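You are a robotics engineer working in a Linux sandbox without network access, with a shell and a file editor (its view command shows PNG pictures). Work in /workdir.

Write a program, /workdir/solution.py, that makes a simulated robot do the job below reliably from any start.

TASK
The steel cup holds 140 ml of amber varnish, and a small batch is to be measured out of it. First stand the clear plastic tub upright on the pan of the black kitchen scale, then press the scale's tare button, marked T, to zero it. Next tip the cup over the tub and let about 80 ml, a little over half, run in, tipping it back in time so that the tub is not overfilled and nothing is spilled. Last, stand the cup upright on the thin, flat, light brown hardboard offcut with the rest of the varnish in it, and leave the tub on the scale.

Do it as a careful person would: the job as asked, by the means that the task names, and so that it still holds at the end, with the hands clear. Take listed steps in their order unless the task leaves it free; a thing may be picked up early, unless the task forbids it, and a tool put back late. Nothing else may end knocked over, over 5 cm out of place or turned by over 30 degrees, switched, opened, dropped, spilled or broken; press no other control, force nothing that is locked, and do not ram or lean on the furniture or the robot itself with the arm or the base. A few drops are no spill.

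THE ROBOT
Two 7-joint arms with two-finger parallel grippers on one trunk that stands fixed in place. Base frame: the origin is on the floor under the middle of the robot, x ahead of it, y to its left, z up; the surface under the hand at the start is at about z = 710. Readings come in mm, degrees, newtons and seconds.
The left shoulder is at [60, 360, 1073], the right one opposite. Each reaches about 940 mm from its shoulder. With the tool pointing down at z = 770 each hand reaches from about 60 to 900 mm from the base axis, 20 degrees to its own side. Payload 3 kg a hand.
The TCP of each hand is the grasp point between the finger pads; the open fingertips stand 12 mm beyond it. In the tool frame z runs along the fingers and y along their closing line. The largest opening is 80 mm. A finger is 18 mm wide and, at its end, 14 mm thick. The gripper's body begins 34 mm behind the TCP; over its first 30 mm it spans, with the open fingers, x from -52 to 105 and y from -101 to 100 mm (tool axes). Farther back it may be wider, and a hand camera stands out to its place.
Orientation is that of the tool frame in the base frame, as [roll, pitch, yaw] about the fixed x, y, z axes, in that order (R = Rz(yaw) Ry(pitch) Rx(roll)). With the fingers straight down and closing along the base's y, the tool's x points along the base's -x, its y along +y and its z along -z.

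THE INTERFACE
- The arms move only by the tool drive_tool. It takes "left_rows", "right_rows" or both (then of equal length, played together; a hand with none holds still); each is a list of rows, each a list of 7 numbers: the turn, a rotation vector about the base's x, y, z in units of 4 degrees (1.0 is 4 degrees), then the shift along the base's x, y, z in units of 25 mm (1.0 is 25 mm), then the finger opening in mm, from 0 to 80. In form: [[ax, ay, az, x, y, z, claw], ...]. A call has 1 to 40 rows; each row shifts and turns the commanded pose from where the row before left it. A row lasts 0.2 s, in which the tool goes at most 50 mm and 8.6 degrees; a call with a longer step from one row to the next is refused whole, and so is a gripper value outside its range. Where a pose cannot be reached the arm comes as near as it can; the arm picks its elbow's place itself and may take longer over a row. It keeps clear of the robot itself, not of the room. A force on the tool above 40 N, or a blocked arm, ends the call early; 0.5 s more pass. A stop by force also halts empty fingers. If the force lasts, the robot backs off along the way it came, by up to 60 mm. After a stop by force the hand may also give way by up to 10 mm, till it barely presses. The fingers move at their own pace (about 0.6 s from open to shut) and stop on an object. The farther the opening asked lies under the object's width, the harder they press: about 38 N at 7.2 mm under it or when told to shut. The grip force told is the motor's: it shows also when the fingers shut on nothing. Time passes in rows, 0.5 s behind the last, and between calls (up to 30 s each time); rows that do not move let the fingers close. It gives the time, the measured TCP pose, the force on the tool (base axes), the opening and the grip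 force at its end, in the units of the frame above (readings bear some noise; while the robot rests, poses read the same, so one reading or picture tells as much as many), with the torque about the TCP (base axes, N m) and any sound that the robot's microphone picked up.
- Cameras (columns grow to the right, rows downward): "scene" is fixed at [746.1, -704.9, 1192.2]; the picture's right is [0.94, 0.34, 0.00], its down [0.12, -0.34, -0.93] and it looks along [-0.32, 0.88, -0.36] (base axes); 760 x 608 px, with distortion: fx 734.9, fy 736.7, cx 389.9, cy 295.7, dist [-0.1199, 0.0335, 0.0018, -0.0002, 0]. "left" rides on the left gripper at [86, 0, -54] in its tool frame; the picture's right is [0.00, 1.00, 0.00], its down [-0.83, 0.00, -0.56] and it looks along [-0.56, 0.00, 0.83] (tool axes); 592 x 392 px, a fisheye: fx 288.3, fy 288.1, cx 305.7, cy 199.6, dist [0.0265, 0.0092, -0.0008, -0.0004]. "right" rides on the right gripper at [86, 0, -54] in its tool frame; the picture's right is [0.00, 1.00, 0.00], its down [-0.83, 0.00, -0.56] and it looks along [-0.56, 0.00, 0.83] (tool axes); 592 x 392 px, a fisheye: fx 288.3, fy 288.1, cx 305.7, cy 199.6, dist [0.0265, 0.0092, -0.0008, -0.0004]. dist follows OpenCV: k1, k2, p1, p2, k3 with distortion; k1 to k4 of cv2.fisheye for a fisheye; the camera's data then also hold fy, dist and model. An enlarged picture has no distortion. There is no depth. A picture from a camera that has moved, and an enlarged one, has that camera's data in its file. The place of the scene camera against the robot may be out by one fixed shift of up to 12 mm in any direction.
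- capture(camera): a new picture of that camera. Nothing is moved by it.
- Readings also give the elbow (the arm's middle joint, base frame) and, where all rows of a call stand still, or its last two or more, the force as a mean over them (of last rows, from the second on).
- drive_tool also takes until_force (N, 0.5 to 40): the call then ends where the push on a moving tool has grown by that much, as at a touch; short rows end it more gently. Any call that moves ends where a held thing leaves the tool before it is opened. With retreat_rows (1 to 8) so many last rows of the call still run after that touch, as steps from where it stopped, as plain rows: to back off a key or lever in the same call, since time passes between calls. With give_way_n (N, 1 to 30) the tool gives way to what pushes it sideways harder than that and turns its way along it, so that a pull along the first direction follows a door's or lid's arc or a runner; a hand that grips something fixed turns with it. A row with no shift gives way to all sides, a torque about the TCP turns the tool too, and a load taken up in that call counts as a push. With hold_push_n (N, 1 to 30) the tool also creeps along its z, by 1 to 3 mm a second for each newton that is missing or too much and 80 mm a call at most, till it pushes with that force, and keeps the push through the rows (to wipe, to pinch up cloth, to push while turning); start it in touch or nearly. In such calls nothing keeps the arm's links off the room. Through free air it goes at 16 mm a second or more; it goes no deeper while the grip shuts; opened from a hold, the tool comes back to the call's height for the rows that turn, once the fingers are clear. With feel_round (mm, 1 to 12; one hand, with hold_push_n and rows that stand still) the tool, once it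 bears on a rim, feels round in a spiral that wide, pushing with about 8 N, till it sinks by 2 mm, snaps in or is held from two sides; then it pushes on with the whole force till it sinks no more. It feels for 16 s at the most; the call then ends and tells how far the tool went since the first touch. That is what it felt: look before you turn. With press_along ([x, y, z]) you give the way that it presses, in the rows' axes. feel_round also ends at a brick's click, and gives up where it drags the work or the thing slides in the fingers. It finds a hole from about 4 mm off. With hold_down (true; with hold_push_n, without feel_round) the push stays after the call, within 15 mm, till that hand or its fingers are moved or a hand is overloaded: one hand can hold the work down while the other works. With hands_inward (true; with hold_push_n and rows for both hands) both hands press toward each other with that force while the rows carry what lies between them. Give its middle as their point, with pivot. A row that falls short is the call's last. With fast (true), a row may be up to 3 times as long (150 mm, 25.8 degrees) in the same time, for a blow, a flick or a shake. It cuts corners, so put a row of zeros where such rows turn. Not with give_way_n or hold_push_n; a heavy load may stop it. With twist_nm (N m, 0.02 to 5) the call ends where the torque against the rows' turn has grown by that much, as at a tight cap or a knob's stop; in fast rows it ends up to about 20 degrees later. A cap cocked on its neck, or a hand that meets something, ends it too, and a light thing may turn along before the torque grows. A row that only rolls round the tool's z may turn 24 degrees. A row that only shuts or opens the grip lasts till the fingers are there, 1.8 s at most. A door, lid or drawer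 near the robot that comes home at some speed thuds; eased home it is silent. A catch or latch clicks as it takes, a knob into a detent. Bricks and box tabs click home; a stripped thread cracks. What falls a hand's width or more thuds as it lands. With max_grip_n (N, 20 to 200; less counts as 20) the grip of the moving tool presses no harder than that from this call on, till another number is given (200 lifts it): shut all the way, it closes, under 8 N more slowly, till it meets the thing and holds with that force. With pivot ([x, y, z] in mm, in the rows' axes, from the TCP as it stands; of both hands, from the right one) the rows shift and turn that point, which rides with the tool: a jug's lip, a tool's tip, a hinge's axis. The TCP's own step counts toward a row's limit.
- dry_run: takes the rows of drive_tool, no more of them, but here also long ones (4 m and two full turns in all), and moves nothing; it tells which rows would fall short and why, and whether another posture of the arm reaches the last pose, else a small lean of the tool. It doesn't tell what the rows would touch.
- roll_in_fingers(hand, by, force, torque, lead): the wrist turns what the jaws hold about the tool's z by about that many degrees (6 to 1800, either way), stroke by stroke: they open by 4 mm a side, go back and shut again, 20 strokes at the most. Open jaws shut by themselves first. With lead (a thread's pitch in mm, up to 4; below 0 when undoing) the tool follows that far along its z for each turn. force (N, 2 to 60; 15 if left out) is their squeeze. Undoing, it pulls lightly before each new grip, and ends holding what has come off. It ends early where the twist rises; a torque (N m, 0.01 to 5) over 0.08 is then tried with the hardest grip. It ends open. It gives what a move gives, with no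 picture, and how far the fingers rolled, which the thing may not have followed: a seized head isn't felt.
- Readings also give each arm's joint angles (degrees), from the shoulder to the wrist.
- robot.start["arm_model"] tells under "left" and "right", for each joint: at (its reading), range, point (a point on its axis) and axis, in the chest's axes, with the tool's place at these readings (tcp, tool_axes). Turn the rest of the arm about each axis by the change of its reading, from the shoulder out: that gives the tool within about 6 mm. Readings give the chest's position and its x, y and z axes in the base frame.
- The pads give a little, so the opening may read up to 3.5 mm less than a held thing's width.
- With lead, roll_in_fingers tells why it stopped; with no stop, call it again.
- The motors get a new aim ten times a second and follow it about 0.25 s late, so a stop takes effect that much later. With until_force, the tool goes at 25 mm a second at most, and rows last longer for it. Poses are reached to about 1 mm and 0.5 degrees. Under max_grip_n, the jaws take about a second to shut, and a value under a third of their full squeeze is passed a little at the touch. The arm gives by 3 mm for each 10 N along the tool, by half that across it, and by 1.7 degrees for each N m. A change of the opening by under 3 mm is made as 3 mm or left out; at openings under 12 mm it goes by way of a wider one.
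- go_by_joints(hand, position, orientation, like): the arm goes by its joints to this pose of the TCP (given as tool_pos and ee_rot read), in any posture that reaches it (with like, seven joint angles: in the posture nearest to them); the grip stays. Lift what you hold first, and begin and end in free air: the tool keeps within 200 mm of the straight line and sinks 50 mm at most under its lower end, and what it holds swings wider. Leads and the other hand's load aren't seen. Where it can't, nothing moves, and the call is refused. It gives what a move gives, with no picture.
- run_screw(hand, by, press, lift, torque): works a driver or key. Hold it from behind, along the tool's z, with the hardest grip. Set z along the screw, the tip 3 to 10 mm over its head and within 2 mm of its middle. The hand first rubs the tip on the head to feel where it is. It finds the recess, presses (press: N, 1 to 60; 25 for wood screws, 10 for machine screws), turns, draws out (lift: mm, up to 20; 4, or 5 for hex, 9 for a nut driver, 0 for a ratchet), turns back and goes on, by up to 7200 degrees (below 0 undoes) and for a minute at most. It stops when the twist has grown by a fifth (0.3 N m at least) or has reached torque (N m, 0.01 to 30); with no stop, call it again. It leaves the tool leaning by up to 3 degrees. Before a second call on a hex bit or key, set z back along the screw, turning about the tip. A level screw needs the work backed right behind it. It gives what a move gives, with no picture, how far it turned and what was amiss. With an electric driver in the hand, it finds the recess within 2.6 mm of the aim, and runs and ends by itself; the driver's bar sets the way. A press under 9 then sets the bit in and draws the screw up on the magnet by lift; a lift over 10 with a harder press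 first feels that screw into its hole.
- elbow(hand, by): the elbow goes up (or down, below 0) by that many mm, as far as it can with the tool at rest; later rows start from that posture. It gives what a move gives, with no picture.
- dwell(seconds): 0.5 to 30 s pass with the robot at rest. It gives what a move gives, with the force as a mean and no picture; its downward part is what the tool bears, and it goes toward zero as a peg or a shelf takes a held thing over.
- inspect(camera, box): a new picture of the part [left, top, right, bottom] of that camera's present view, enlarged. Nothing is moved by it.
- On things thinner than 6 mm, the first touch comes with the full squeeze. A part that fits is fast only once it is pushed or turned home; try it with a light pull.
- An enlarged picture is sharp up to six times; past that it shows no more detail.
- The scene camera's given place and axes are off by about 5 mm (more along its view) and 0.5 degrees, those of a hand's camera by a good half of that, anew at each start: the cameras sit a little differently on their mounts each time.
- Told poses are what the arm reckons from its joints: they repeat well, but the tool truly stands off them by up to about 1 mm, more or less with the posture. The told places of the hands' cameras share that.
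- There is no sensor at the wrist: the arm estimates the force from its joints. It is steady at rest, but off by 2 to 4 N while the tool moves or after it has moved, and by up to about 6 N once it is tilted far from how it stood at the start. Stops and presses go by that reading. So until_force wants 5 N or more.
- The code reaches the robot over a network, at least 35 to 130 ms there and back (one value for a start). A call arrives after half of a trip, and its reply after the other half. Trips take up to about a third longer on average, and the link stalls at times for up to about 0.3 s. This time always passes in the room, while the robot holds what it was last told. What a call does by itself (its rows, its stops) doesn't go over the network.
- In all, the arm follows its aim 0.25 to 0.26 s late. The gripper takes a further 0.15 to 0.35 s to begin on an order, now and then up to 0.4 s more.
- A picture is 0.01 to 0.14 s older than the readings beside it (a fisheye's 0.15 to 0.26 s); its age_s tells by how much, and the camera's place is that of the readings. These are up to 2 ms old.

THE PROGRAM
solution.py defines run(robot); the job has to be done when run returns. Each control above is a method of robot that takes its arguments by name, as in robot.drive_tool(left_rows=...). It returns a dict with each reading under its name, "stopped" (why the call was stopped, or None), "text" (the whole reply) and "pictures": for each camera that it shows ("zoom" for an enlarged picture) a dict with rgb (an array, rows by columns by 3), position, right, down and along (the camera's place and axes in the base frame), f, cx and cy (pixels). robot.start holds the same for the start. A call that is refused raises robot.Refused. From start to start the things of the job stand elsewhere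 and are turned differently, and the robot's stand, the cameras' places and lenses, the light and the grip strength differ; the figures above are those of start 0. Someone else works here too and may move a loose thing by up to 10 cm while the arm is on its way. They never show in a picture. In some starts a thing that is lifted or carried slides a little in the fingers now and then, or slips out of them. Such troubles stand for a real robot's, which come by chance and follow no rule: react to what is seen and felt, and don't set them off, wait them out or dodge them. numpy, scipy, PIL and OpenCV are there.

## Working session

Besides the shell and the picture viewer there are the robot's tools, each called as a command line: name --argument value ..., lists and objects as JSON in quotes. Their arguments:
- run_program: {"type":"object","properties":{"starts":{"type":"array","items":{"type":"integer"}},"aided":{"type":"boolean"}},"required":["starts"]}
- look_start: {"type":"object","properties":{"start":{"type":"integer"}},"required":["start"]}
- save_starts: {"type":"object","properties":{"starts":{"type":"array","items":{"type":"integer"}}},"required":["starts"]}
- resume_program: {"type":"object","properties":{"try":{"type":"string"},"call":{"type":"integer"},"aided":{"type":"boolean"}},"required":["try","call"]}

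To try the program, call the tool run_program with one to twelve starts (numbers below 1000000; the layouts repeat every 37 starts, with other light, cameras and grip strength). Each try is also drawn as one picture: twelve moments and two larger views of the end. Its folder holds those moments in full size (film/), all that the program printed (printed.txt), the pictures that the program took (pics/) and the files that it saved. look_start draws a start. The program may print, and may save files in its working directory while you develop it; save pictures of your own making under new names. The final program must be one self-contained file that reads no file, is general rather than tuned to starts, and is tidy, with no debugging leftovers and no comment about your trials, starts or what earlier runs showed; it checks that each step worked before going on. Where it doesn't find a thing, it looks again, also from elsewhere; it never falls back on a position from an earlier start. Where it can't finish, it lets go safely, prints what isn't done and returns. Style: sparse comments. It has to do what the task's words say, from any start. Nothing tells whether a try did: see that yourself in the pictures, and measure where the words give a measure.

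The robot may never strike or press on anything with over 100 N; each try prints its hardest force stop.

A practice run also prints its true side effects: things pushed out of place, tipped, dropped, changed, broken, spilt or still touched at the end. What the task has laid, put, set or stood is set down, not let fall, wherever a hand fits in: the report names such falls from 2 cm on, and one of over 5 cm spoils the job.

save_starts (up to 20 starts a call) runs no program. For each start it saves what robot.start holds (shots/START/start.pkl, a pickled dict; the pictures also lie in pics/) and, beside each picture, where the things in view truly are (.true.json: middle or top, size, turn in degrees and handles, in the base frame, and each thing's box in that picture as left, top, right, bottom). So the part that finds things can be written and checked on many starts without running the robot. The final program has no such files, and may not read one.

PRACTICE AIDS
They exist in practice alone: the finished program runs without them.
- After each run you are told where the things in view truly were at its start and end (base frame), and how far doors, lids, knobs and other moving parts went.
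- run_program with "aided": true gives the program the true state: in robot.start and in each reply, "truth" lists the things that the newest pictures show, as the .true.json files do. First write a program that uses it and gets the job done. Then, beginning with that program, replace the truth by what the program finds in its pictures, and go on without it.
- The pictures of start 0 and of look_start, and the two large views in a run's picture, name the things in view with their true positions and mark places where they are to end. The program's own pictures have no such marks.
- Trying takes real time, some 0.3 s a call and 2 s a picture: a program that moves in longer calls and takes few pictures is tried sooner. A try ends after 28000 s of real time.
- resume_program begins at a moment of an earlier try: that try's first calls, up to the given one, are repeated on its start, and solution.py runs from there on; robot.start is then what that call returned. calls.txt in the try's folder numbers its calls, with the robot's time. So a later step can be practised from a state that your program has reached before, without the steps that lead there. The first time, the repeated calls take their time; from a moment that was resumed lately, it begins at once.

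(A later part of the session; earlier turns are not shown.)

```bash
cd /workdir; cat > tabl.py <<'E'
import json,pickle,glob
import numpy as np
for s in range(40):
    T={}
    for c in ['scene','left','right']:
        for t in json.load(open(f'shots/{s}/pics/000_{c}.true.json'))['things']:
            T.setdefault(t['name'],t)
    st=pickle.load(open(f'shots/{s}/start.pkl','rb'))
    print('==',s, st['left_tool_pos'], st['right_tool_pos'], st['pictures']['scene']['position'], st['chest position'])
    for n in ['clear plastic tub','steel varnish cup','kitchen scale','kitchen scale pan','kitchen scale tare button','hardboard offcut']:
        t=T.get(n)
        if t: print('  ',n[:28].ljust(28),t.get('centre',t.get('top')),t.get('size'),t.get('yaw'),t.get('foot_top_z'))
        else: print('  ',n,'MISSING')
    print('     ',[n for n in T if not any(k in n for k in ['tub','varnish cup','kitchen scale','hardboard'])])
E
python3 tabl.py
```

```text
== 0 [505.6, 209.3, 1060.9] [471.2, -225.6, 988.1] [ 746.1 -704.9 1192.2] [-0.1, -0.1, 1073.3]
   clear plastic tub            [478.0, -98.0, 732.0] [98.0, 96.0, 44.0] 102.0 [710.0, 754.0]
   steel varnish cup            [593.0, -76.0, 742.0] [72.0, 70.0, 63.0] 2.0 [710.0, 773.0]
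   kitchen scale                [700.0, 70.0, 719.0] [170.0, 220.0, 18.0] -90.0 [710.0, 728.0]
   kitchen scale pan            [718.0, 70.0, 728.0] [146.0, 140.0] -90.0 None
   kitchen scale tare button    [614.0, 15.0, 729.0] None None None
   hardboard offcut             [322.0, 162.0, 712.0] [108.0, 173.0, 3.0] -140.0 [710.0, 713.0]
      ['vice jaw', 'cotton rag', 'vice screw bar', 'reel of solder', 'soldering station switch', 'soldering iron', 'soldering iron rest', 'soldering station', 'red test prod', 'paint brush']
== 1 [619.7, 141.6, 1081.2] [533.8, -294.4, 1088.2] [ 186.   779.4 1082.5] [-0.1, -0.0, 1073.0]
   clear plastic tub            [530.0, -260.0, 732.0] [98.0, 96.0, 44.0] -134.0 [710.0, 754.0]
   steel varnish cup            [492.0, -35.0, 742.0] [72.0, 70.0, 63.0] 149.0 [710.0, 773.0]
   kitchen scale                [750.0, 70.0, 719.0] [170.0, 220.0, 18.0] -90.0 [710.0, 728.0]
   kitchen scale pan            [768.0, 70.0, 728.0] [146.0, 140.0] -90.0 None
   kitchen scale tare button    [664.0, 15.0, 729.0] None None None
   hardboard offcut             [310.0, 105.0, 712.0] [108.0, 173.0, 3.0] 87.0 [710.0, 713.0]
      ['vice jaw', 'cotton rag', 'lid', 'reel of solder', 'soldering station switch', 'vice screw bar', 'paint brush']
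== 2 [464.0, 235.7, 1056.7] [604.2, -153.7, 1077.2] [ 653. -727. 1185.] [-0.2, 0.2, 1073.1]
   clear plastic tub            [552.0, -112.0, 732.0] [98.0, 96.0, 44.0] -64.0 [710.0, 754.0]
   steel varnish cup            [514.0, 15.0, 742.0] [72.0, 70.0, 63.0] -177.0 [710.0, 773.0]
   kitchen scale MISSING
   kitchen scale pan            [768.0, 120.0, 728.0] [146.0, 140.0] -90.0 None
   kitchen scale tare button    [664.0, 65.0, 729.0] None None None
   hardboard offcut             [332.0, 210.0, 712.0] [108.0, 173.0, 3.0] -126.0 [710.0, 713.0]
      ['vice jaw', 'soldering iron', 'soldering station switch', 'reel of solder', 'vice screw bar', 'soldering iron rest', 'soldering station', 'cotton rag']
== 3 [510.6, 261.2, 1020.3] [610.9, -316.7, 1004.7] [  211.2 -1235.4  1079.8] [-0.0, 0.0, 1073.1]
   clear plastic tub            [574.0, -195.0, 732.0] [98.0, 96.0, 44.0] -29.0 [710.0, 754.0]
   steel varnish cup            [459.0, 32.0, 742.0] [72.0, 70.0, 63.0] 90.0 [710.0, 773.0]
   kitchen scale                [700.0, 120.0, 719.0] [170.0, 220.0, 18.0] -90.0 [710.0, 728.0]
   kitchen scale pan            [718.0, 120.0, 728.0] [146.0, 140.0] -90.0 None
   kitchen scale tare button    [614.0, 65.0, 729.0] None None None
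   hardboard offcut             [306.0, 173.0, 712.0] [108.0, 173.0, 3.0] -5.0 [710.0, 713.0]
      ['vice jaw', 'soldering station switch', 'cotton rag', 'red test prod', 'soldering station', 'vice screw bar', 'soldering iron', 'soldering iron rest', 'paint brush', 'reel of solder']
== 4 [627.1, 270.3, 997.9] [584.0, -241.3, 1090.4] [ 226.6  783.3 1208.6] [-0.0, 0.0, 1072.8]
   clear plastic tub            [530.0, -165.0, 732.0] [98.0, 96.0, 44.0] 75.0 [710.0, 754.0]
   steel varnish cup            [451.0, -33.0, 742.0] [72.0, 70.0, 63.0] 118.0 [710.0, 773.0]
   kitchen scale                [700.0, 70.0, 719.0] [170.0, 220.0, 18.0] -90.0 [710.0, 728.0]
   kitchen scale pan            [718.0, 70.0, 728.0] [146.0, 140.0] -90.0 None
   kitchen scale tare button    [614.0, 15.0, 729.0] None None None
   hardboard offcut             [329.0, 150.0, 712.0] [108.0, 173.0, 3.0] 59.0 [710.0, 713.0]
      ['vice jaw', 'vice screw bar', 'paint brush', 'lid', 'soldering station switch', 'soldering iron', 'oil can', 'soldering station', 'soldering iron rest', 'reel of solder']
== 5 [539.8, 232.1, 1014.9] [525.1, -254.5, 1049.9] [ 859.8 -657.7 1161.2] [0.0, -0.1, 1073.0]
   clear plastic tub            [575.0, -144.0, 732.0] [98.0, 96.0, 44.0] -113.0 [710.0, 754.0]
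   steel varnish cup            [574.0, -12.0, 742.0] [72.0, 70.0, 63.0] 138.0 [710.0, 773.0]
   kitchen scale                [750.0, 70.0, 719.0] [170.0, 220.0, 18.0] -90.0 [710.0, 728.0]
   kitchen scale pan            [768.0, 70.0, 728.0] [146.0, 140.0] -90.0 None
   kitchen scale tare button    [664.0, 15.0, 729.0] None None None
   hardboard offcut             [364.0, 287.0, 712.0] [108.0, 173.0, 3.0] -18.0 [710.0, 713.0]
      ['vice jaw', 'vice screw bar', 'cotton rag', 'soldering station switch', 'paint brush', 'soldering iron', 'reel of solder', 'soldering iron rest']
== 6 [479.7, 72.1, 1042.0] [455.0, -361.1, 1037.9] [ 290.7 -968.3 1092.8] [-0.0, -0.2, 1072.8]
   clear plastic tub            [464.0, -296.0, 732.0] [98.0, 96.0, 44.0] -154.0 [710.0, 754.0]
   steel varnish cup            [465.0, -113.0, 742.0] [72.0, 70.0, 63.0] -83.0 [710.0, 773.0]
   kitchen scale                [700.0, 20.0, 719.0] [170.0, 220.0, 18.0] -90.0 [710.0, 728.0]
   kitchen scale pan            [718.0, 20.0, 728.0] [146.0, 140.0] -90.0 None
   kitchen scale tare button    [614.0, -35.0, 729.0] None None None
   hardboard offcut             [330.0, 43.0, 712.0] [108.0, 173.0, 3.0] 77.0 [710.0, 713.0]
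      ['vice jaw', 'cotton rag', 'soldering station switch', 'vice screw bar', 'reel of solder', 'red test prod', 'soldering iron']
== 7 [627.6, 186.8, 1066.9] [477.0, -217.0, 1051.6] [ 376.9 -770.5 1021.3] [0.1, 0.2, 1072.9]
   clear plastic tub            [552.0, -186.0, 732.0] [98.0, 96.0, 44.0] -77.0 [710.0, 754.0]
   steel varnish cup            [464.0, -36.0, 742.0] [72.0, 70.0, 63.0] -46.0 [710.0, 773.0]
   kitchen scale                [700.0, 70.0, 719.0] [170.0, 220.0, 18.0] -90.0 [710.0, 728.0]
   kitchen scale pan            [718.0, 70.0, 728.0] [146.0, 140.0] -90.0 None
   kitchen scale tare button    [614.0, 15.0, 729.0] None None None
   hardboard offcut             [324.0, 274.0, 712.0] [108.0, 173.0, 3.0] -157.0 [710.0, 713.0]
      ['vice jaw', 'lid', 'paint brush', 'vice screw bar', 'cotton rag', 'soldering iron', 'reel of solder', 'soldering station switch', 'soldering iron rest', 'tin of insulating varnish']
== 8 [508.0, 192.8, 1050.1] [605.7, -348.5, 1080.4] [   34.3 -1131.2  1299.9] [-0.0, -0.1, 1073.2]
   clear plastic tub            [522.0, -257.0, 732.0] [98.0, 96.0, 44.0] -175.0 [710.0, 754.0]
   steel varnish cup            [519.0, -49.0, 742.0] [72.0, 70.0, 63.0] 4.0 [710.0, 773.0]
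   kitchen scale                [700.0, 20.0, 719.0] [170.0, 220.0, 18.0] -90.0 [710.0, 728.0]
   kitchen scale pan            [718.0, 20.0, 728.0] [146.0, 140.0] -90.0 None
   kitchen scale tare button    [614.0, -35.0, 729.0] None None None
   hardboard offcut             [300.0, 201.0, 712.0] [108.0, 173.0, 3.0] 52.0 [710.0, 713.0]
      ['vice jaw', 'vice screw bar', 'soldering station switch', 'soldering iron', 'soldering station', 'cotton rag', 'soldering iron rest', 'red test prod', 'paint brush', 'reel of solder']
== 9 [560.8, 238.6, 1031.3] [639.8, -233.9, 1006.3] [ 426.3 -778.2 1037.2] [-0.1, -0.0, 1073.1]
   clear plastic tub            [500.0, -200.0, 732.0] [98.0, 96.0, 44.0] -18.0 [710.0, 754.0]
   steel varnish cup            [583.0, -11.0, 742.0] [72.0, 70.0, 63.0] 0.0 [710.0, 773.0]
   kitchen scale                [750.0, 70.0, 719.0] [170.0, 220.0, 18.0] -90.0 [710.0, 728.0]
   kitchen scale pan            [768.0, 70.0, 728.0] [146.0, 140.0] -90.0 None
   kitchen scale tare button    [664.0, 15.0, 729.0] None None None
   hardboard offcut             [379.0, 293.0, 712.0] [108.0, 173.0, 3.0] 171.0 [710.0, 713.0]
      ['vice jaw', 'soldering station switch', 'soldering iron', 'vice screw bar', 'soldering iron rest', 'reel of solder', 'soldering station', 'cotton rag', 'red test prod', 'paint brush']
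== 10 [601.6, 258.5, 1005.4] [522.8, -237.6, 1030.1] [ 232.9 -736.7 1065.2] [-0.1, -0.0, 1072.9]
   clear plastic tub            [461.0, -138.0, 732.0] [98.0, 96.0, 44.0] 130.0 [710.0, 754.0]
   steel varnish cup            [533.0, 17.0, 742.0] [72.0, 70.0, 63.0] -12.0 [710.0, 773.0]
   kitchen scale                [700.0, 120.0, 719.0] [170.0, 220.0, 18.0] -90.0 [710.0, 728.0]
   kitchen scale pan            [718.0, 120.0, 728.0] [146.0, 140.0] -90.0 None
   kitchen scale tare button    [614.0, 65.0, 729.0] None None None
   hardboard offcut             [319.0, 297.0, 712.0] [108.0, 173.0, 3.0] 58.0 [710.0, 713.0]
      ['vice jaw', 'vice screw bar', 'paint brush', 'cotton rag', 'soldering station switch', 'lid', 'soldering iron', 'reel of solder', 'soldering iron rest', 'soldering station']
== 11 [540.6, 286.3, 1037.9] [646.1, -226.5, 1017.0] [ 230.7 -667.5 1181.2] [0.1, -0.1, 1073.0]
   clear plastic tub            [453.0, -46.0, 732.0] [98.0, 96.0, 44.0] -89.0 [710.0, 754.0]
   steel varnish cup            [545.0, -158.0, 742.0] [72.0, 70.0, 63.0] -146.0 [710.0, 773.0]
   kitchen scale                [700.0, 120.0, 719.0] [170.0, 220.0, 18.0] -90.0 [710.0, 728.0]
   kitchen scale pan            [718.0, 120.0, 728.0] [146.0, 140.0] -90.0 None
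   kitchen scale tare button    [614.0, 65.0, 729.0] None None None
   hardboard offcut             [360.0, 285.0, 712.0] [108.0, 173.0, 3.0] 40.0 [710.0, 713.0]
      ['vice jaw', 'soldering station switch', 'soldering iron', 'soldering station', 'soldering iron rest', 'vice screw bar', 'cotton rag', 'reel of solder', 'red test prod', 'soldering station plug']
== 12 [499.8, 268.3, 1023.0] [493.4, -155.9, 1051.2] [ 341.3 -787.  1026.2] [-0.1, -0.0, 1073.0]
   clear plastic tub            [556.0, -43.0, 732.0] [98.0, 96.0, 44.0] -51.0 [710.0, 754.0]
   steel varnish cup            [550.0, 77.0, 742.0] [72.0, 70.0, 63.0] 176.0 [710.0, 773.0]
   kitchen scale                [750.0, 120.0, 719.0] [170.0, 220.0, 18.0] -90.0 [710.0, 728.0]
   kitchen scale pan            [768.0, 120.0, 728.0] [146.0, 140.0] -90.0 None
   kitchen scale tare button    [664.0, 65.0, 729.0] None None None
   hardboard offcut             [336.0, -20.0, 712.0] [108.0, 173.0, 3.0] -121.0 [710.0, 713.0]
      ['vice jaw', 'vice screw bar', 'cotton rag', 'reel of solder', 'soldering iron', 'soldering station switch', 'soldering iron rest']
== 13 [579.2, 297.0, 1022.6] [493.0, -163.5, 1047.3] [ 257.3 -745.9 1036.9] [0.2, -0.1, 1072.9]
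   clear plastic tub            [468.0, -205.0, 732.0] [98.0, 96.0, 44.0] 178.0 [710.0, 754.0]
   steel varnish cup            [519.0, 77.0, 742.0] [72.0, 70.0, 63.0] -180.0 [710.0, 773.0]
   kitchen scale                [700.0, 120.0, 719.0] [170.0, 220.0, 18.0] -90.0 [710.0, 728.0]
   kitchen scale pan            [718.0, 120.0, 728.0] [146.0, 140.0] -90.0 None
   kitchen scale tare button    [614.0, 65.0, 729.0] None None None
   hardboard offcut             [381.0, 254.0, 712.0] [108.0, 173.0, 3.0] -179.0 [710.0, 713.0]
      ['vice jaw', 'vice screw bar', 'paint brush', 'soldering iron', 'reel of solder', 'soldering station switch', 'cotton rag', 'soldering iron rest', 'lid', 'soldering station']
== 14 [516.7, 237.2, 1077.0] [613.7, -320.6, 1019.4] [ 428.4 -935.3 1084.2] [-0.1, -0.0, 1072.8]
   clear plastic tub            [526.0, -128.0, 732.0] [98.0, 96.0, 44.0] 79.0 [710.0, 754.0]
   steel varnish cup            [509.0, 16.0, 742.0] [72.0, 70.0, 63.0] 131.0 [710.0, 773.0]
   kitchen scale                [750.0, 120.0, 719.0] [170.0, 220.0, 18.0] -90.0 [710.0, 728.0]
   kitchen scale pan            [768.0, 120.0, 728.0] [146.0, 140.0] -90.0 None
   kitchen scale tare button    [664.0, 65.0, 729.0] None None None
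   hardboard offcut             [325.0, -16.0, 712.0] [108.0, 173.0, 3.0] 119.0 [710.0, 713.0]
      ['cotton rag', 'soldering station switch', 'vice jaw', 'red test prod', 'soldering station', 'soldering iron', 'vice screw bar', 'soldering iron rest', 'reel of solder', 'growler']
== 15 [586.9, 225.7, 1045.4] [498.6, -327.2, 1019.4] [ 302.8  818.7 1100.9] [-0.0, 0.0, 1073.0]
   clear plastic tub            [449.0, -217.0, 732.0] [98.0, 96.0, 44.0] 8.0 [710.0, 754.0]
   steel varnish cup            [459.0, -53.0, 742.0] [72.0, 70.0, 63.0] -150.0 [710.0, 773.0]
   kitchen scale                [700.0, 70.0, 719.0] [170.0, 220.0, 18.0] -90.0 [710.0, 728.0]
   kitchen scale pan            [718.0, 70.0, 728.0] [146.0, 140.0] -90.0 None
   kitchen scale tare button    [614.0, 15.0, 729.0] None None None
   hardboard offcut             [261.0, 41.0, 712.0] [108.0, 173.0, 3.0] 29.0 [710.0, 713.0]
      ['vice jaw', 'cotton rag', 'vice screw bar', 'soldering station switch', 'paint brush', 'red test prod', 'soldering iron', 'lid', 'soldering station', 'soldering iron rest']
== 16 [585.4, 158.9, 1045.0] [620.8, -281.8, 1022.5] [ 667.6 -825.9 1074.5] [0.2, 0.0, 1073.0]
   clear plastic tub            [495.0, -281.0, 732.0] [98.0, 96.0, 44.0] -14.0 [710.0, 754.0]
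   steel varnish cup            [495.0, -37.0, 742.0] [72.0, 70.0, 63.0] 113.0 [710.0, 773.0]
   kitchen scale                [700.0, 20.0, 719.0] [170.0, 220.0, 18.0] -90.0 [710.0, 728.0]
   kitchen scale pan            [718.0, 20.0, 728.0] [146.0, 140.0] -90.0 None
   kitchen scale tare button    [614.0, -35.0, 729.0] None None None
   hardboard offcut             [361.0, 244.0, 712.0] [108.0, 173.0, 3.0] 57.0 [710.0, 713.0]
      ['vice jaw', 'soldering iron', 'soldering station switch', 'soldering iron rest', 'soldering station', 'reel of solder', 'vice screw bar', 'cotton rag', 'paint brush', 'lid']
== 17 [645.5, 160.5, 1022.0] [556.1, -285.9, 1054.6] [  59.8 -811.2 1203.6] [0.1, 0.1, 1073.2]
   clear plastic tub            [506.0, -115.0, 732.0] [98.0, 96.0, 44.0] -70.0 [710.0, 754.0]
   steel varnish cup            [442.0, 19.0, 742.0] [72.0, 70.0, 63.0] 9.0 [710.0, 773.0]
   kitchen scale                [700.0, 70.0, 719.0] [170.0, 220.0, 18.0] -90.0 [710.0, 728.0]
   kitchen scale pan            [718.0, 70.0, 728.0] [146.0, 140.0] -90.0 None
   kitchen scale tare button    [614.0, 15.0, 729.0] None None None
   hardboard offcut             [293.0, -62.0, 712.0] [108.0, 173.0, 3.0] -149.0 [710.0, 713.0]
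      ['vice jaw', 'lid', 'paint brush', 'soldering station switch', 'cotton rag', 'reel of solder', 'tin of insulating varnish', 'soldering iron', 'vice screw bar', 'oil can']
== 18 [529.9, 131.1, 1049.3] [584.6, -315.6, 998.3] [ 159.8  697.8 1103.9] [0.2, 0.1, 1073.0]
   clear plastic tub            [447.0, -256.0, 732.0] [98.0, 96.0, 44.0] 44.0 [710.0, 754.0]
   steel varnish cup            [468.0, -120.0, 742.0] [72.0, 70.0, 63.0] -18.0 [710.0, 773.0]
   kitchen scale                [700.0, 20.0, 719.0] [170.0, 220.0, 18.0] -90.0 [710.0, 728.0]
   kitchen scale pan            [718.0, 20.0, 728.0] [146.0, 140.0] -90.0 None
   kitchen scale tare button    [614.0, -35.0, 729.0] None None None
   hardboard offcut             [371.0, 119.0, 712.0] [108.0, 173.0, 3.0] -40.0 [710.0, 713.0]
      ['soldering station switch', 'vice jaw', 'soldering iron', 'cotton rag', 'soldering station', 'soldering iron rest', 'reel of solder', 'vice screw bar', 'red test prod', 'paint brush']
< truncated lines 153-170 >
..., 96.0, 44.0] 85.0 [710.0, 754.0]
   steel varnish cup            [488.0, -18.0, 742.0] [72.0, 70.0, 63.0] -158.0 [710.0, 773.0]
   kitchen scale                [700.0, 120.0, 719.0] [170.0, 220.0, 18.0] -90.0 [710.0, 728.0]
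   kitchen scale pan            [718.0, 120.0, 728.0] [146.0, 140.0] -90.0 None
   kitchen scale tare button    [614.0, 65.0, 729.0] None None None
   hardboard offcut             [278.0, 319.0, 712.0] [108.0, 173.0, 3.0] -43.0 [710.0, 713.0]
      ['vice jaw', 'vice screw bar', 'paint brush', 'lid', 'soldering iron', 'soldering station switch', 'cotton rag', 'reel of solder', 'oil can', 'soldering iron rest']
== 22 [642.3, 236.2, 1056.2] [569.9, -364.3, 1039.9] [ 204.1 1075.7 1380.1] [-0.1, -0.0, 1073.0]
   clear plastic tub            [524.0, -217.0, 732.0] [98.0, 96.0, 44.0] -19.0 [710.0, 754.0]
   steel varnish cup            [474.0, -26.0, 742.0] [72.0, 70.0, 63.0] -122.0 [710.0, 773.0]
   kitchen scale                [700.0, 70.0, 719.0] [170.0, 220.0, 18.0] -90.0 [710.0, 728.0]
   kitchen scale pan            [718.0, 70.0, 728.0] [146.0, 140.0] -90.0 None
   kitchen scale tare button    [614.0, 15.0, 729.0] None None None
   hardboard offcut             [261.0, -39.0, 712.0] [108.0, 173.0, 3.0] 18.0 [710.0, 713.0]
      ['vice jaw', 'cotton rag', 'soldering station switch', 'red test prod', 'paint brush', 'vice screw bar', 'lid', 'soldering station', 'soldering iron', 'soldering iron rest']
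== 23 [646.7, 174.5, 1000.5] [488.6, -290.5, 997.1] [ 452.7 -915.2 1143.8] [0.1, -0.0, 1072.8]
   clear plastic tub            [506.0, -290.0, 732.0] [98.0, 96.0, 44.0] 62.0 [710.0, 754.0]
   steel varnish cup            [582.0, -158.0, 742.0] [72.0, 70.0, 63.0] -168.0 [710.0, 773.0]
   kitchen scale                [750.0, 20.0, 719.0] [170.0, 220.0, 18.0] -90.0 [710.0, 728.0]
   kitchen scale pan            [768.0, 20.0, 728.0] [146.0, 140.0] -90.0 None
   kitchen scale tare button    [664.0, -35.0, 729.0] None None None
   hardboard offcut             [375.0, 63.0, 712.0] [108.0, 173.0, 3.0] -136.0 [710.0, 713.0]
      ['vice jaw', 'vice screw bar', 'paint brush', 'cotton rag', 'lid', 'soldering station switch', 'reel of solder', 'soldering iron', 'oil can', 'soldering iron rest']
== 24 [643.5, 219.0, 1024.2] [460.3, -296.7, 1069.3] [ 151.8 -822.3 1222.8] [0.2, 0.1, 1072.9]
   clear plastic tub            [518.0, -238.0, 732.0] [98.0, 96.0, 44.0] -70.0 [710.0, 754.0]
   steel varnish cup            [484.0, -49.0, 742.0] [72.0, 70.0, 63.0] 172.0 [710.0, 773.0]
   kitchen scale                [700.0, 70.0, 719.0] [170.0, 220.0, 18.0] -90.0 [710.0, 728.0]
   kitchen scale pan            [718.0, 70.0, 728.0] [146.0, 140.0] -90.0 None
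   kitchen scale tare button    [614.0, 15.0, 729.0] None None None
   hardboard offcut             [271.0, 139.0, 712.0] [108.0, 173.0, 3.0] -79.0 [710.0, 713.0]
      ['vice jaw', 'paint brush', 'vice screw bar', 'lid', 'cotton rag', 'oil can', 'tin of insulating varnish', 'reel of solder', 'soldering station switch']
== 25 [467.8, 253.7, 1058.8] [603.3, -155.0, 1056.9] [ 275.3 -755.  1235.6] [0.1, 0.1, 1073.1]
   clear plastic tub            [514.0, -104.0, 732.0] [98.0, 96.0, 44.0] 137.0 [710.0, 754.0]
   steel varnish cup            [497.0, 56.0, 742.0] [72.0, 70.0, 63.0] 148.0 [710.0, 773.0]
   kitchen scale                [700.0, 120.0, 719.0] [170.0, 220.0, 18.0] -90.0 [710.0, 728.0]
   kitchen scale pan            [718.0, 120.0, 728.0] [146.0, 140.0] -90.0 None
   kitchen scale tare button    [614.0, 65.0, 729.0] None None None
   hardboard offcut             [269.0, 153.0, 712.0] [108.0, 173.0, 3.0] -37.0 [710.0, 713.0]
      ['vice jaw', 'soldering iron', 'soldering station switch', 'soldering iron rest', 'reel of solder', 'soldering station', 'vice screw bar', 'cotton rag']
== 26 [539.1, 225.2, 1027.4] [583.5, -298.1, 1024.6] [ 335.4 -834.2 1077.3] [-0.1, -0.0, 1073.1]
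   clear plastic tub            [489.0, -144.0, 732.0] [98.0, 96.0, 44.0] 76.0 [710.0, 754.0]
   steel varnish cup            [476.0, -5.0, 742.0] [72.0, 70.0, 63.0] 70.0 [710.0, 773.0]
   kitchen scale                [700.0, 70.0, 719.0] [170.0, 220.0, 18.0] -90.0 [710.0, 728.0]
   kitchen scale pan            [718.0, 70.0, 728.0] [146.0, 140.0] -90.0 None
   kitchen scale tare button    [614.0, 15.0, 729.0] None None None
   hardboard offcut             [345.0, 177.0, 712.0] [108.0, 173.0, 3.0] 48.0 [710.0, 713.0]
      ['vice jaw', 'soldering station switch', 'vice screw bar', 'cotton rag', 'soldering iron', 'soldering station', 'soldering iron rest', 'red test prod', 'reel of solder', 'paint brush']
== 27 [600.3, 183.1, 1005.9] [552.5, -325.0, 1088.8] [  37.9  726.9 1157.3] [0.0, 0.1, 1073.1]
   clear plastic tub            [448.0, -260.0, 732.0] [98.0, 96.0, 44.0] 70.0 [710.0, 754.0]
   steel varnish cup            [586.0, -74.0, 742.0] [72.0, 70.0, 63.0] -77.0 [710.0, 773.0]
   kitchen scale                [700.0, 70.0, 719.0] [170.0, 220.0, 18.0] -90.0 [710.0, 728.0]
   kitchen scale pan            [718.0, 70.0, 728.0] [146.0, 140.0] -90.0 None
   kitchen scale tare button    [614.0, 15.0, 729.0] None None None
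   hardboard offcut             [266.0, 112.0, 712.0] [108.0, 173.0, 3.0] 6.0 [710.0, 713.0]
      ['vice jaw', 'vice screw bar', 'paint brush', 'lid', 'reel of solder', 'cotton rag', 'soldering station switch', 'tin of insulating varnish', 'oil can', 'soldering iron']
== 28 [558.7, 199.2, 1020.4] [538.4, -242.9, 1068.1] [ 813.3 -792.9 1110.8] [0.1, 0.2, 1072.9]
   clear plastic tub            [516.0, -268.0, 732.0] [98.0, 96.0, 44.0] -74.0 [710.0, 754.0]
   steel varnish cup            [516.0, -2.0, 742.0] [72.0, 70.0, 63.0] -127.0 [710.0, 773.0]
   kitchen scale                [700.0, 70.0, 719.0] [170.0, 220.0, 18.0] -90.0 [710.0, 728.0]
   kitchen scale pan            [718.0, 70.0, 728.0] [146.0, 140.0] -90.0 None
   kitchen scale tare button    [614.0, 15.0, 729.0] None None None
   hardboard offcut             [302.0, 157.0, 712.0] [108.0, 173.0, 3.0] 58.0 [710.0, 713.0]
      ['vice jaw', 'vice screw bar', 'paint brush', 'soldering station switch', 'soldering iron', 'cotton rag', 'reel of solder', 'soldering iron rest', 'lid', 'soldering station']
== 29 [646.3, 247.2, 1069.9] [610.8, -294.6, 1090.2] [ 239.9  851.  1178.9] [0.0, -0.0, 1072.7]
   clear plastic tub            [545.0, -226.0, 732.0] [98.0, 96.0, 44.0] 164.0 [710.0, 754.0]
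   steel varnish cup            [506.0, -40.0, 742.0] [72.0, 70.0, 63.0] -81.0 [710.0, 773.0]
   kitchen scale                [700.0, 20.0, 719.0] [170.0, 220.0, 18.0] -90.0 [710.0, 728.0]
   kitchen scale pan            [718.0, 20.0, 728.0] [146.0, 140.0] -90.0 None
   kitchen scale tare button    [614.0, -35.0, 729.0] None None None
   hardboard offcut             [239.0, 230.0, 712.0] [108.0, 173.0, 3.0] 178.0 [710.0, 713.0]
      ['vice jaw', 'vice screw bar', 'paint brush', 'soldering station switch', 'soldering iron', 'soldering station', 'soldering iron rest', 'reel of solder', 'cotton rag', 'lid']
== 30 [608.2, 191.6, 996.3] [560.1, -374.1, 1072.7] [ 382.8 -918.6 1204.9] [-0.0, 0.1, 1073.0]
   clear plastic tub            [614.0, -268.0, 732.0] [98.0, 96.0, 44.0] 90.0 [710.0, 754.0]
   steel varnish cup            [536.0, -89.0, 742.0] [72.0, 70.0, 63.0] -134.0 [710.0, 773.0]
   kitchen scale                [700.0, 70.0, 719.0] [170.0, 220.0, 18.0] -90.0 [710.0, 728.0]
   kitchen scale pan            [718.0, 70.0, 728.0] [146.0, 140.0] -90.0 None
   kitchen scale tare button    [614.0, 15.0, 729.0] None None None
   hardboard offcut             [328.0, 46.0, 712.0] [108.0, 173.0, 3.0] -95.0 [710.0, 713.0]
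      ['vice jaw', 'vice screw bar', 'paint brush', 'lid', 'cotton rag', 'soldering station switch', 'reel of solder', 'red test prod', 'tin of insulating varnish', 'oil can']
== 31 [583.2, 204.7, 1052.2] [576.7, -298.0, 1039.6] [ 388.9 -852.6 1078.9] [0.1, -0.0, 1072.9]
   clear plastic tub            [523.0, -134.0, 732.0] [98.0, 96.0, 44.0] -4.0 [710.0, 754.0]
   steel varnish cup            [533.0, -25.0, 742.0] [72.0, 70.0, 63.0] -74.0 [710.0, 773.0]
   kitchen scale                [700.0, 20.0, 719.0] [170.0, 220.0, 18.0] -90.0 [710.0, 728.0]
   kitchen scale pan            [718.0, 20.0, 728.0] [146.0, 140.0] -90.0 None
   kitchen scale tare button    [614.0, -35.0, 729.0] None None None
   hardboard offcut             [365.0, 119.0, 712.0] [108.0, 173.0, 3.0] -103.0 [710.0, 713.0]
      ['vice jaw', 'soldering station switch', 'vice screw bar', 'soldering iron', 'soldering iron rest', 'cotton rag', 'soldering station', 'reel of solder', 'paint brush', 'red test prod']
== 32 [625.8, 301.5, 1080.6] [486.4, -274.0, 1021.0] [ 300.8  818.4 1194.4] [-0.1, -0.1, 1073.0]
   clear plastic tub            [519.0, -252.0, 732.0] [98.0, 96.0, 44.0] -70.0 [710.0, 754.0]
   steel varnish cup            [444.0, -19.0, 742.0] [72.0, 70.0, 63.0] -9.0 [710.0, 773.0]
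   kitchen scale                [700.0, 70.0, 719.0] [170.0, 220.0, 18.0] -90.0 [710.0, 728.0]
   kitchen scale pan            [718.0, 70.0, 728.0] [146.0, 140.0] -90.0 None
   kitchen scale tare button    [614.0, 15.0, 729.0] None None None
   hardboard offcut             [368.0, 270.0, 712.0] [108.0, 173.0, 3.0] -33.0 [710.0, 713.0]
      ['vice jaw', 'cotton rag', 'vice screw bar', 'soldering station switch', 'paint brush', 'soldering iron', 'soldering iron rest', 'reel of solder', 'red test prod', 'soldering station']
== 33 [653.2, 214.7, 1047.7] [573.6, -211.3, 1000.8] [ 536.7 -775.3 1210.6] [-0.1, 0.1, 1073.0]
   clear plastic tub            [540.0, -120.0, 732.0] [98.0, 96.0, 44.0] 79.0 [710.0, 754.0]
   steel varnish cup            [505.0, 24.0, 742.0] [72.0, 70.0, 63.0] -149.0 [710.0, 773.0]
   kitchen scale                [700.0, 70.0, 719.0] [170.0, 220.0, 18.0] -90.0 [710.0, 728.0]
   kitchen scale pan            [718.0, 70.0, 728.0] [146.0, 140.0] -90.0 None
   kitchen scale tare button    [614.0, 15.0, 729.0] None None None
   hardboard offcut             [331.0, 84.0, 712.0] [108.0, 173.0, 3.0] -77.0 [710.0, 713.0]
      ['soldering iron', 'soldering station switch', 'vice jaw', 'reel of solder', 'soldering iron rest', 'soldering station', 'cotton rag', 'paint brush', 'lid', 'vice screw bar']
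== 34 [570.3, 231.6, 1020.1] [519.2, -319.6, 1013.6] [ 133.7 -766.1 1071.4] [-0.1, -0.1, 1072.9]
   clear plastic tub            [480.0, -234.0, 732.0] [98.0, 96.0, 44.0] -114.0 [710.0, 754.0]
   steel varnish cup            [512.0, -12.0, 742.0] [72.0, 70.0, 63.0] -177.0 [710.0, 773.0]
   kitchen scale                [700.0, 70.0, 719.0] [170.0, 220.0, 18.0] -90.0 [710.0, 728.0]
   kitchen scale pan            [718.0, 70.0, 728.0] [146.0, 140.0] -90.0 None
   kitchen scale tare button    [614.0, 15.0, 729.0] None None None
   hardboard offcut             [375.0, 202.0, 712.0] [108.0, 173.0, 3.0] -58.0 [710.0, 713.0]
      ['vice jaw', 'cotton rag', 'vice screw bar', 'soldering station switch', 'paint brush', 'red test prod', 'soldering iron', 'soldering station', 'soldering iron rest', 'lid']
== 35 [553.9, 252.3, 1061.8] [457.5, -271.5, 1042.8] [ 870.5 -732.8 1042.8] [-0.1, 0.1, 1073.0]
   clear plastic tub            [483.0, -201.0, 732.0] [98.0, 96.0, 44.0] -112.0 [710.0, 754.0]
   steel varnish cup            [490.0, -38.0, 742.0] [72.0, 70.0, 63.0] -72.0 [710.0, 773.0]
   kitchen scale                [700.0, 70.0, 719.0] [170.0, 220.0, 18.0] -90.0 [710.0, 728.0]
   kitchen scale pan            [718.0, 70.0, 728.0] [146.0, 140.0] -90.0 None
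   kitchen scale tare button    [614.0, 15.0, 729.0] None None None
   hardboard offcut             [301.0, 183.0, 712.0] [108.0, 173.0, 3.0] 99.0 [710.0, 713.0]
      ['vice jaw', 'vice screw bar', 'cotton rag', 'paint brush', 'soldering station switch', 'soldering iron', 'reel of solder', 'soldering iron rest']
== 36 [479.3, 75.3, 1047.0] [522.4, -398.3, 1073.0] [ 163.8  659.  1157.6] [0.0, 0.1, 1073.1]
   clear plastic tub            [525.0, -208.0, 732.0] [98.0, 96.0, 44.0] 180.0 [710.0, 754.0]
   steel varnish cup            [498.0, -95.0, 742.0] [72.0, 70.0, 63.0] -84.0 [710.0, 773.0]
   kitchen scale                [700.0, 20.0, 719.0] [170.0, 220.0, 18.0] -90.0 [710.0, 728.0]
   kitchen scale pan            [718.0, 20.0, 728.0] [146.0, 140.0] -90.0 None
   kitchen scale tare button    [614.0, -35.0, 729.0] None None None
   hardboard offcut             [329.0, -79.0, 712.0] [108.0, 173.0, 3.0] 131.0 [710.0, 713.0]
      ['vice jaw', 'cotton rag', 'soldering station switch', 'red test prod', 'vice screw bar', 'reel of solder', 'soldering station', 'soldering iron']
== 37 [557.7, 237.9, 1082.1] [528.0, -256.5, 1018.4] [  75.5 1071.8 1315.1] [0.2, 0.2, 1072.9]
   clear plastic tub            [478.0, -98.0, 732.0] [98.0, 96.0, 44.0] 102.0 [710.0, 754.0]
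   steel varnish cup            [593.0, -76.0, 742.0] [72.0, 70.0, 63.0] 2.0 [710.0, 773.0]
   kitchen scale                [700.0, 70.0, 719.0] [170.0, 220.0, 18.0] -90.0 [710.0, 728.0]
   kitchen scale pan            [718.0, 70.0, 728.0] [146.0, 140.0] -90.0 None
   kitchen scale tare button    [614.0, 15.0, 729.0] None None None
   hardboard offcut             [322.0, 162.0, 712.0] [108.0, 173.0, 3.0] -140.0 [710.0, 713.0]
      ['vice jaw', 'soldering station switch', 'cotton rag', 'soldering iron', 'vice screw bar', 'soldering iron rest', 'reel of solder', 'soldering station', 'red test prod', 'paint brush']
== 38 [530.5, 155.0, 1051.9] [533.7, -353.7, 1054.0] [ 258.8 -933.7 1220.9] [-0.0, 0.1, 1073.0]
   clear plastic tub            [530.0, -260.0, 732.0] [98.0, 96.0, 44.0] -134.0 [710.0, 754.0]
   steel varnish cup            [492.0, -35.0, 742.0] [72.0, 70.0, 63.0] 149.0 [710.0, 773.0]
   kitchen scale                [750.0, 70.0, 719.0] [170.0, 220.0, 18.0] -90.0 [710.0, 728.0]
   kitchen scale pan            [768.0, 70.0, 728.0] [146.0, 140.0] -90.0 None
   kitchen scale tare button    [664.0, 15.0, 729.0] None None None
   hardboard offcut             [310.0, 105.0, 712.0] [108.0, 173.0, 3.0] 87.0 [710.0, 713.0]
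      ['vice jaw', 'cotton rag', 'vice screw bar', 'soldering station switch', 'red test prod', 'reel of solder']
== 39 [614.2, 302.6, 998.0] [630.8, -253.4, 995.5] [  372.9 -1122.8  1306.4] [-0.0, 0.1, 1073.1]
   clear plastic tub            [552.0, -112.0, 732.0] [98.0, 96.0, 44.0] -64.0 [710.0, 754.0]
   steel varnish cup            [514.0, 15.0, 742.0] [72.0, 70.0, 63.0] -177.0 [710.0, 773.0]
   kitchen scale                [750.0, 120.0, 719.0] [170.0, 220.0, 18.0] -90.0 [710.0, 728.0]
   kitchen scale pan            [768.0, 120.0, 728.0] [146.0, 140.0] -90.0 None
   kitchen scale tare button    [664.0, 65.0, 729.0] None None None
   hardboard offcut             [332.0, 210.0, 712.0] [108.0, 173.0, 3.0] -126.0 [710.0, 713.0]
      ['vice jaw', 'vice screw bar', 'soldering station switch', 'cotton rag', 'soldering iron', 'soldering station', 'soldering iron rest', 'paint brush', 'red test prod', 'reel of solder']
```

```bash
cd /workdir; cat > mont.py <<'E'
import pickle,numpy as np,cv2,sys
def load(s): return pickle.load(open(f'shots/{s}/start.pkl','rb'))
for k in range(0,40,6):
    ims=[]
    for s in range(k,k+6):
        if s<40:
            im=load(s)['pictures']['scene']['rgb'].copy()
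            im=cv2.resize(im,(760,608))
            cv2.putText(im,str(s),(10,30),0,1,(255,255,0),2)
        else: im=np.zeros((608,760,3),np.uint8)
        ims.append(im)
    m=np.vstack([np.hstack(ims[:3]),np.hstack(ims[3:])])
    cv2.imwrite(f'/tmp/m{k}.jpg',m[:,:,::-1])
E
python3 mont.py
```

```text
(no output)
```

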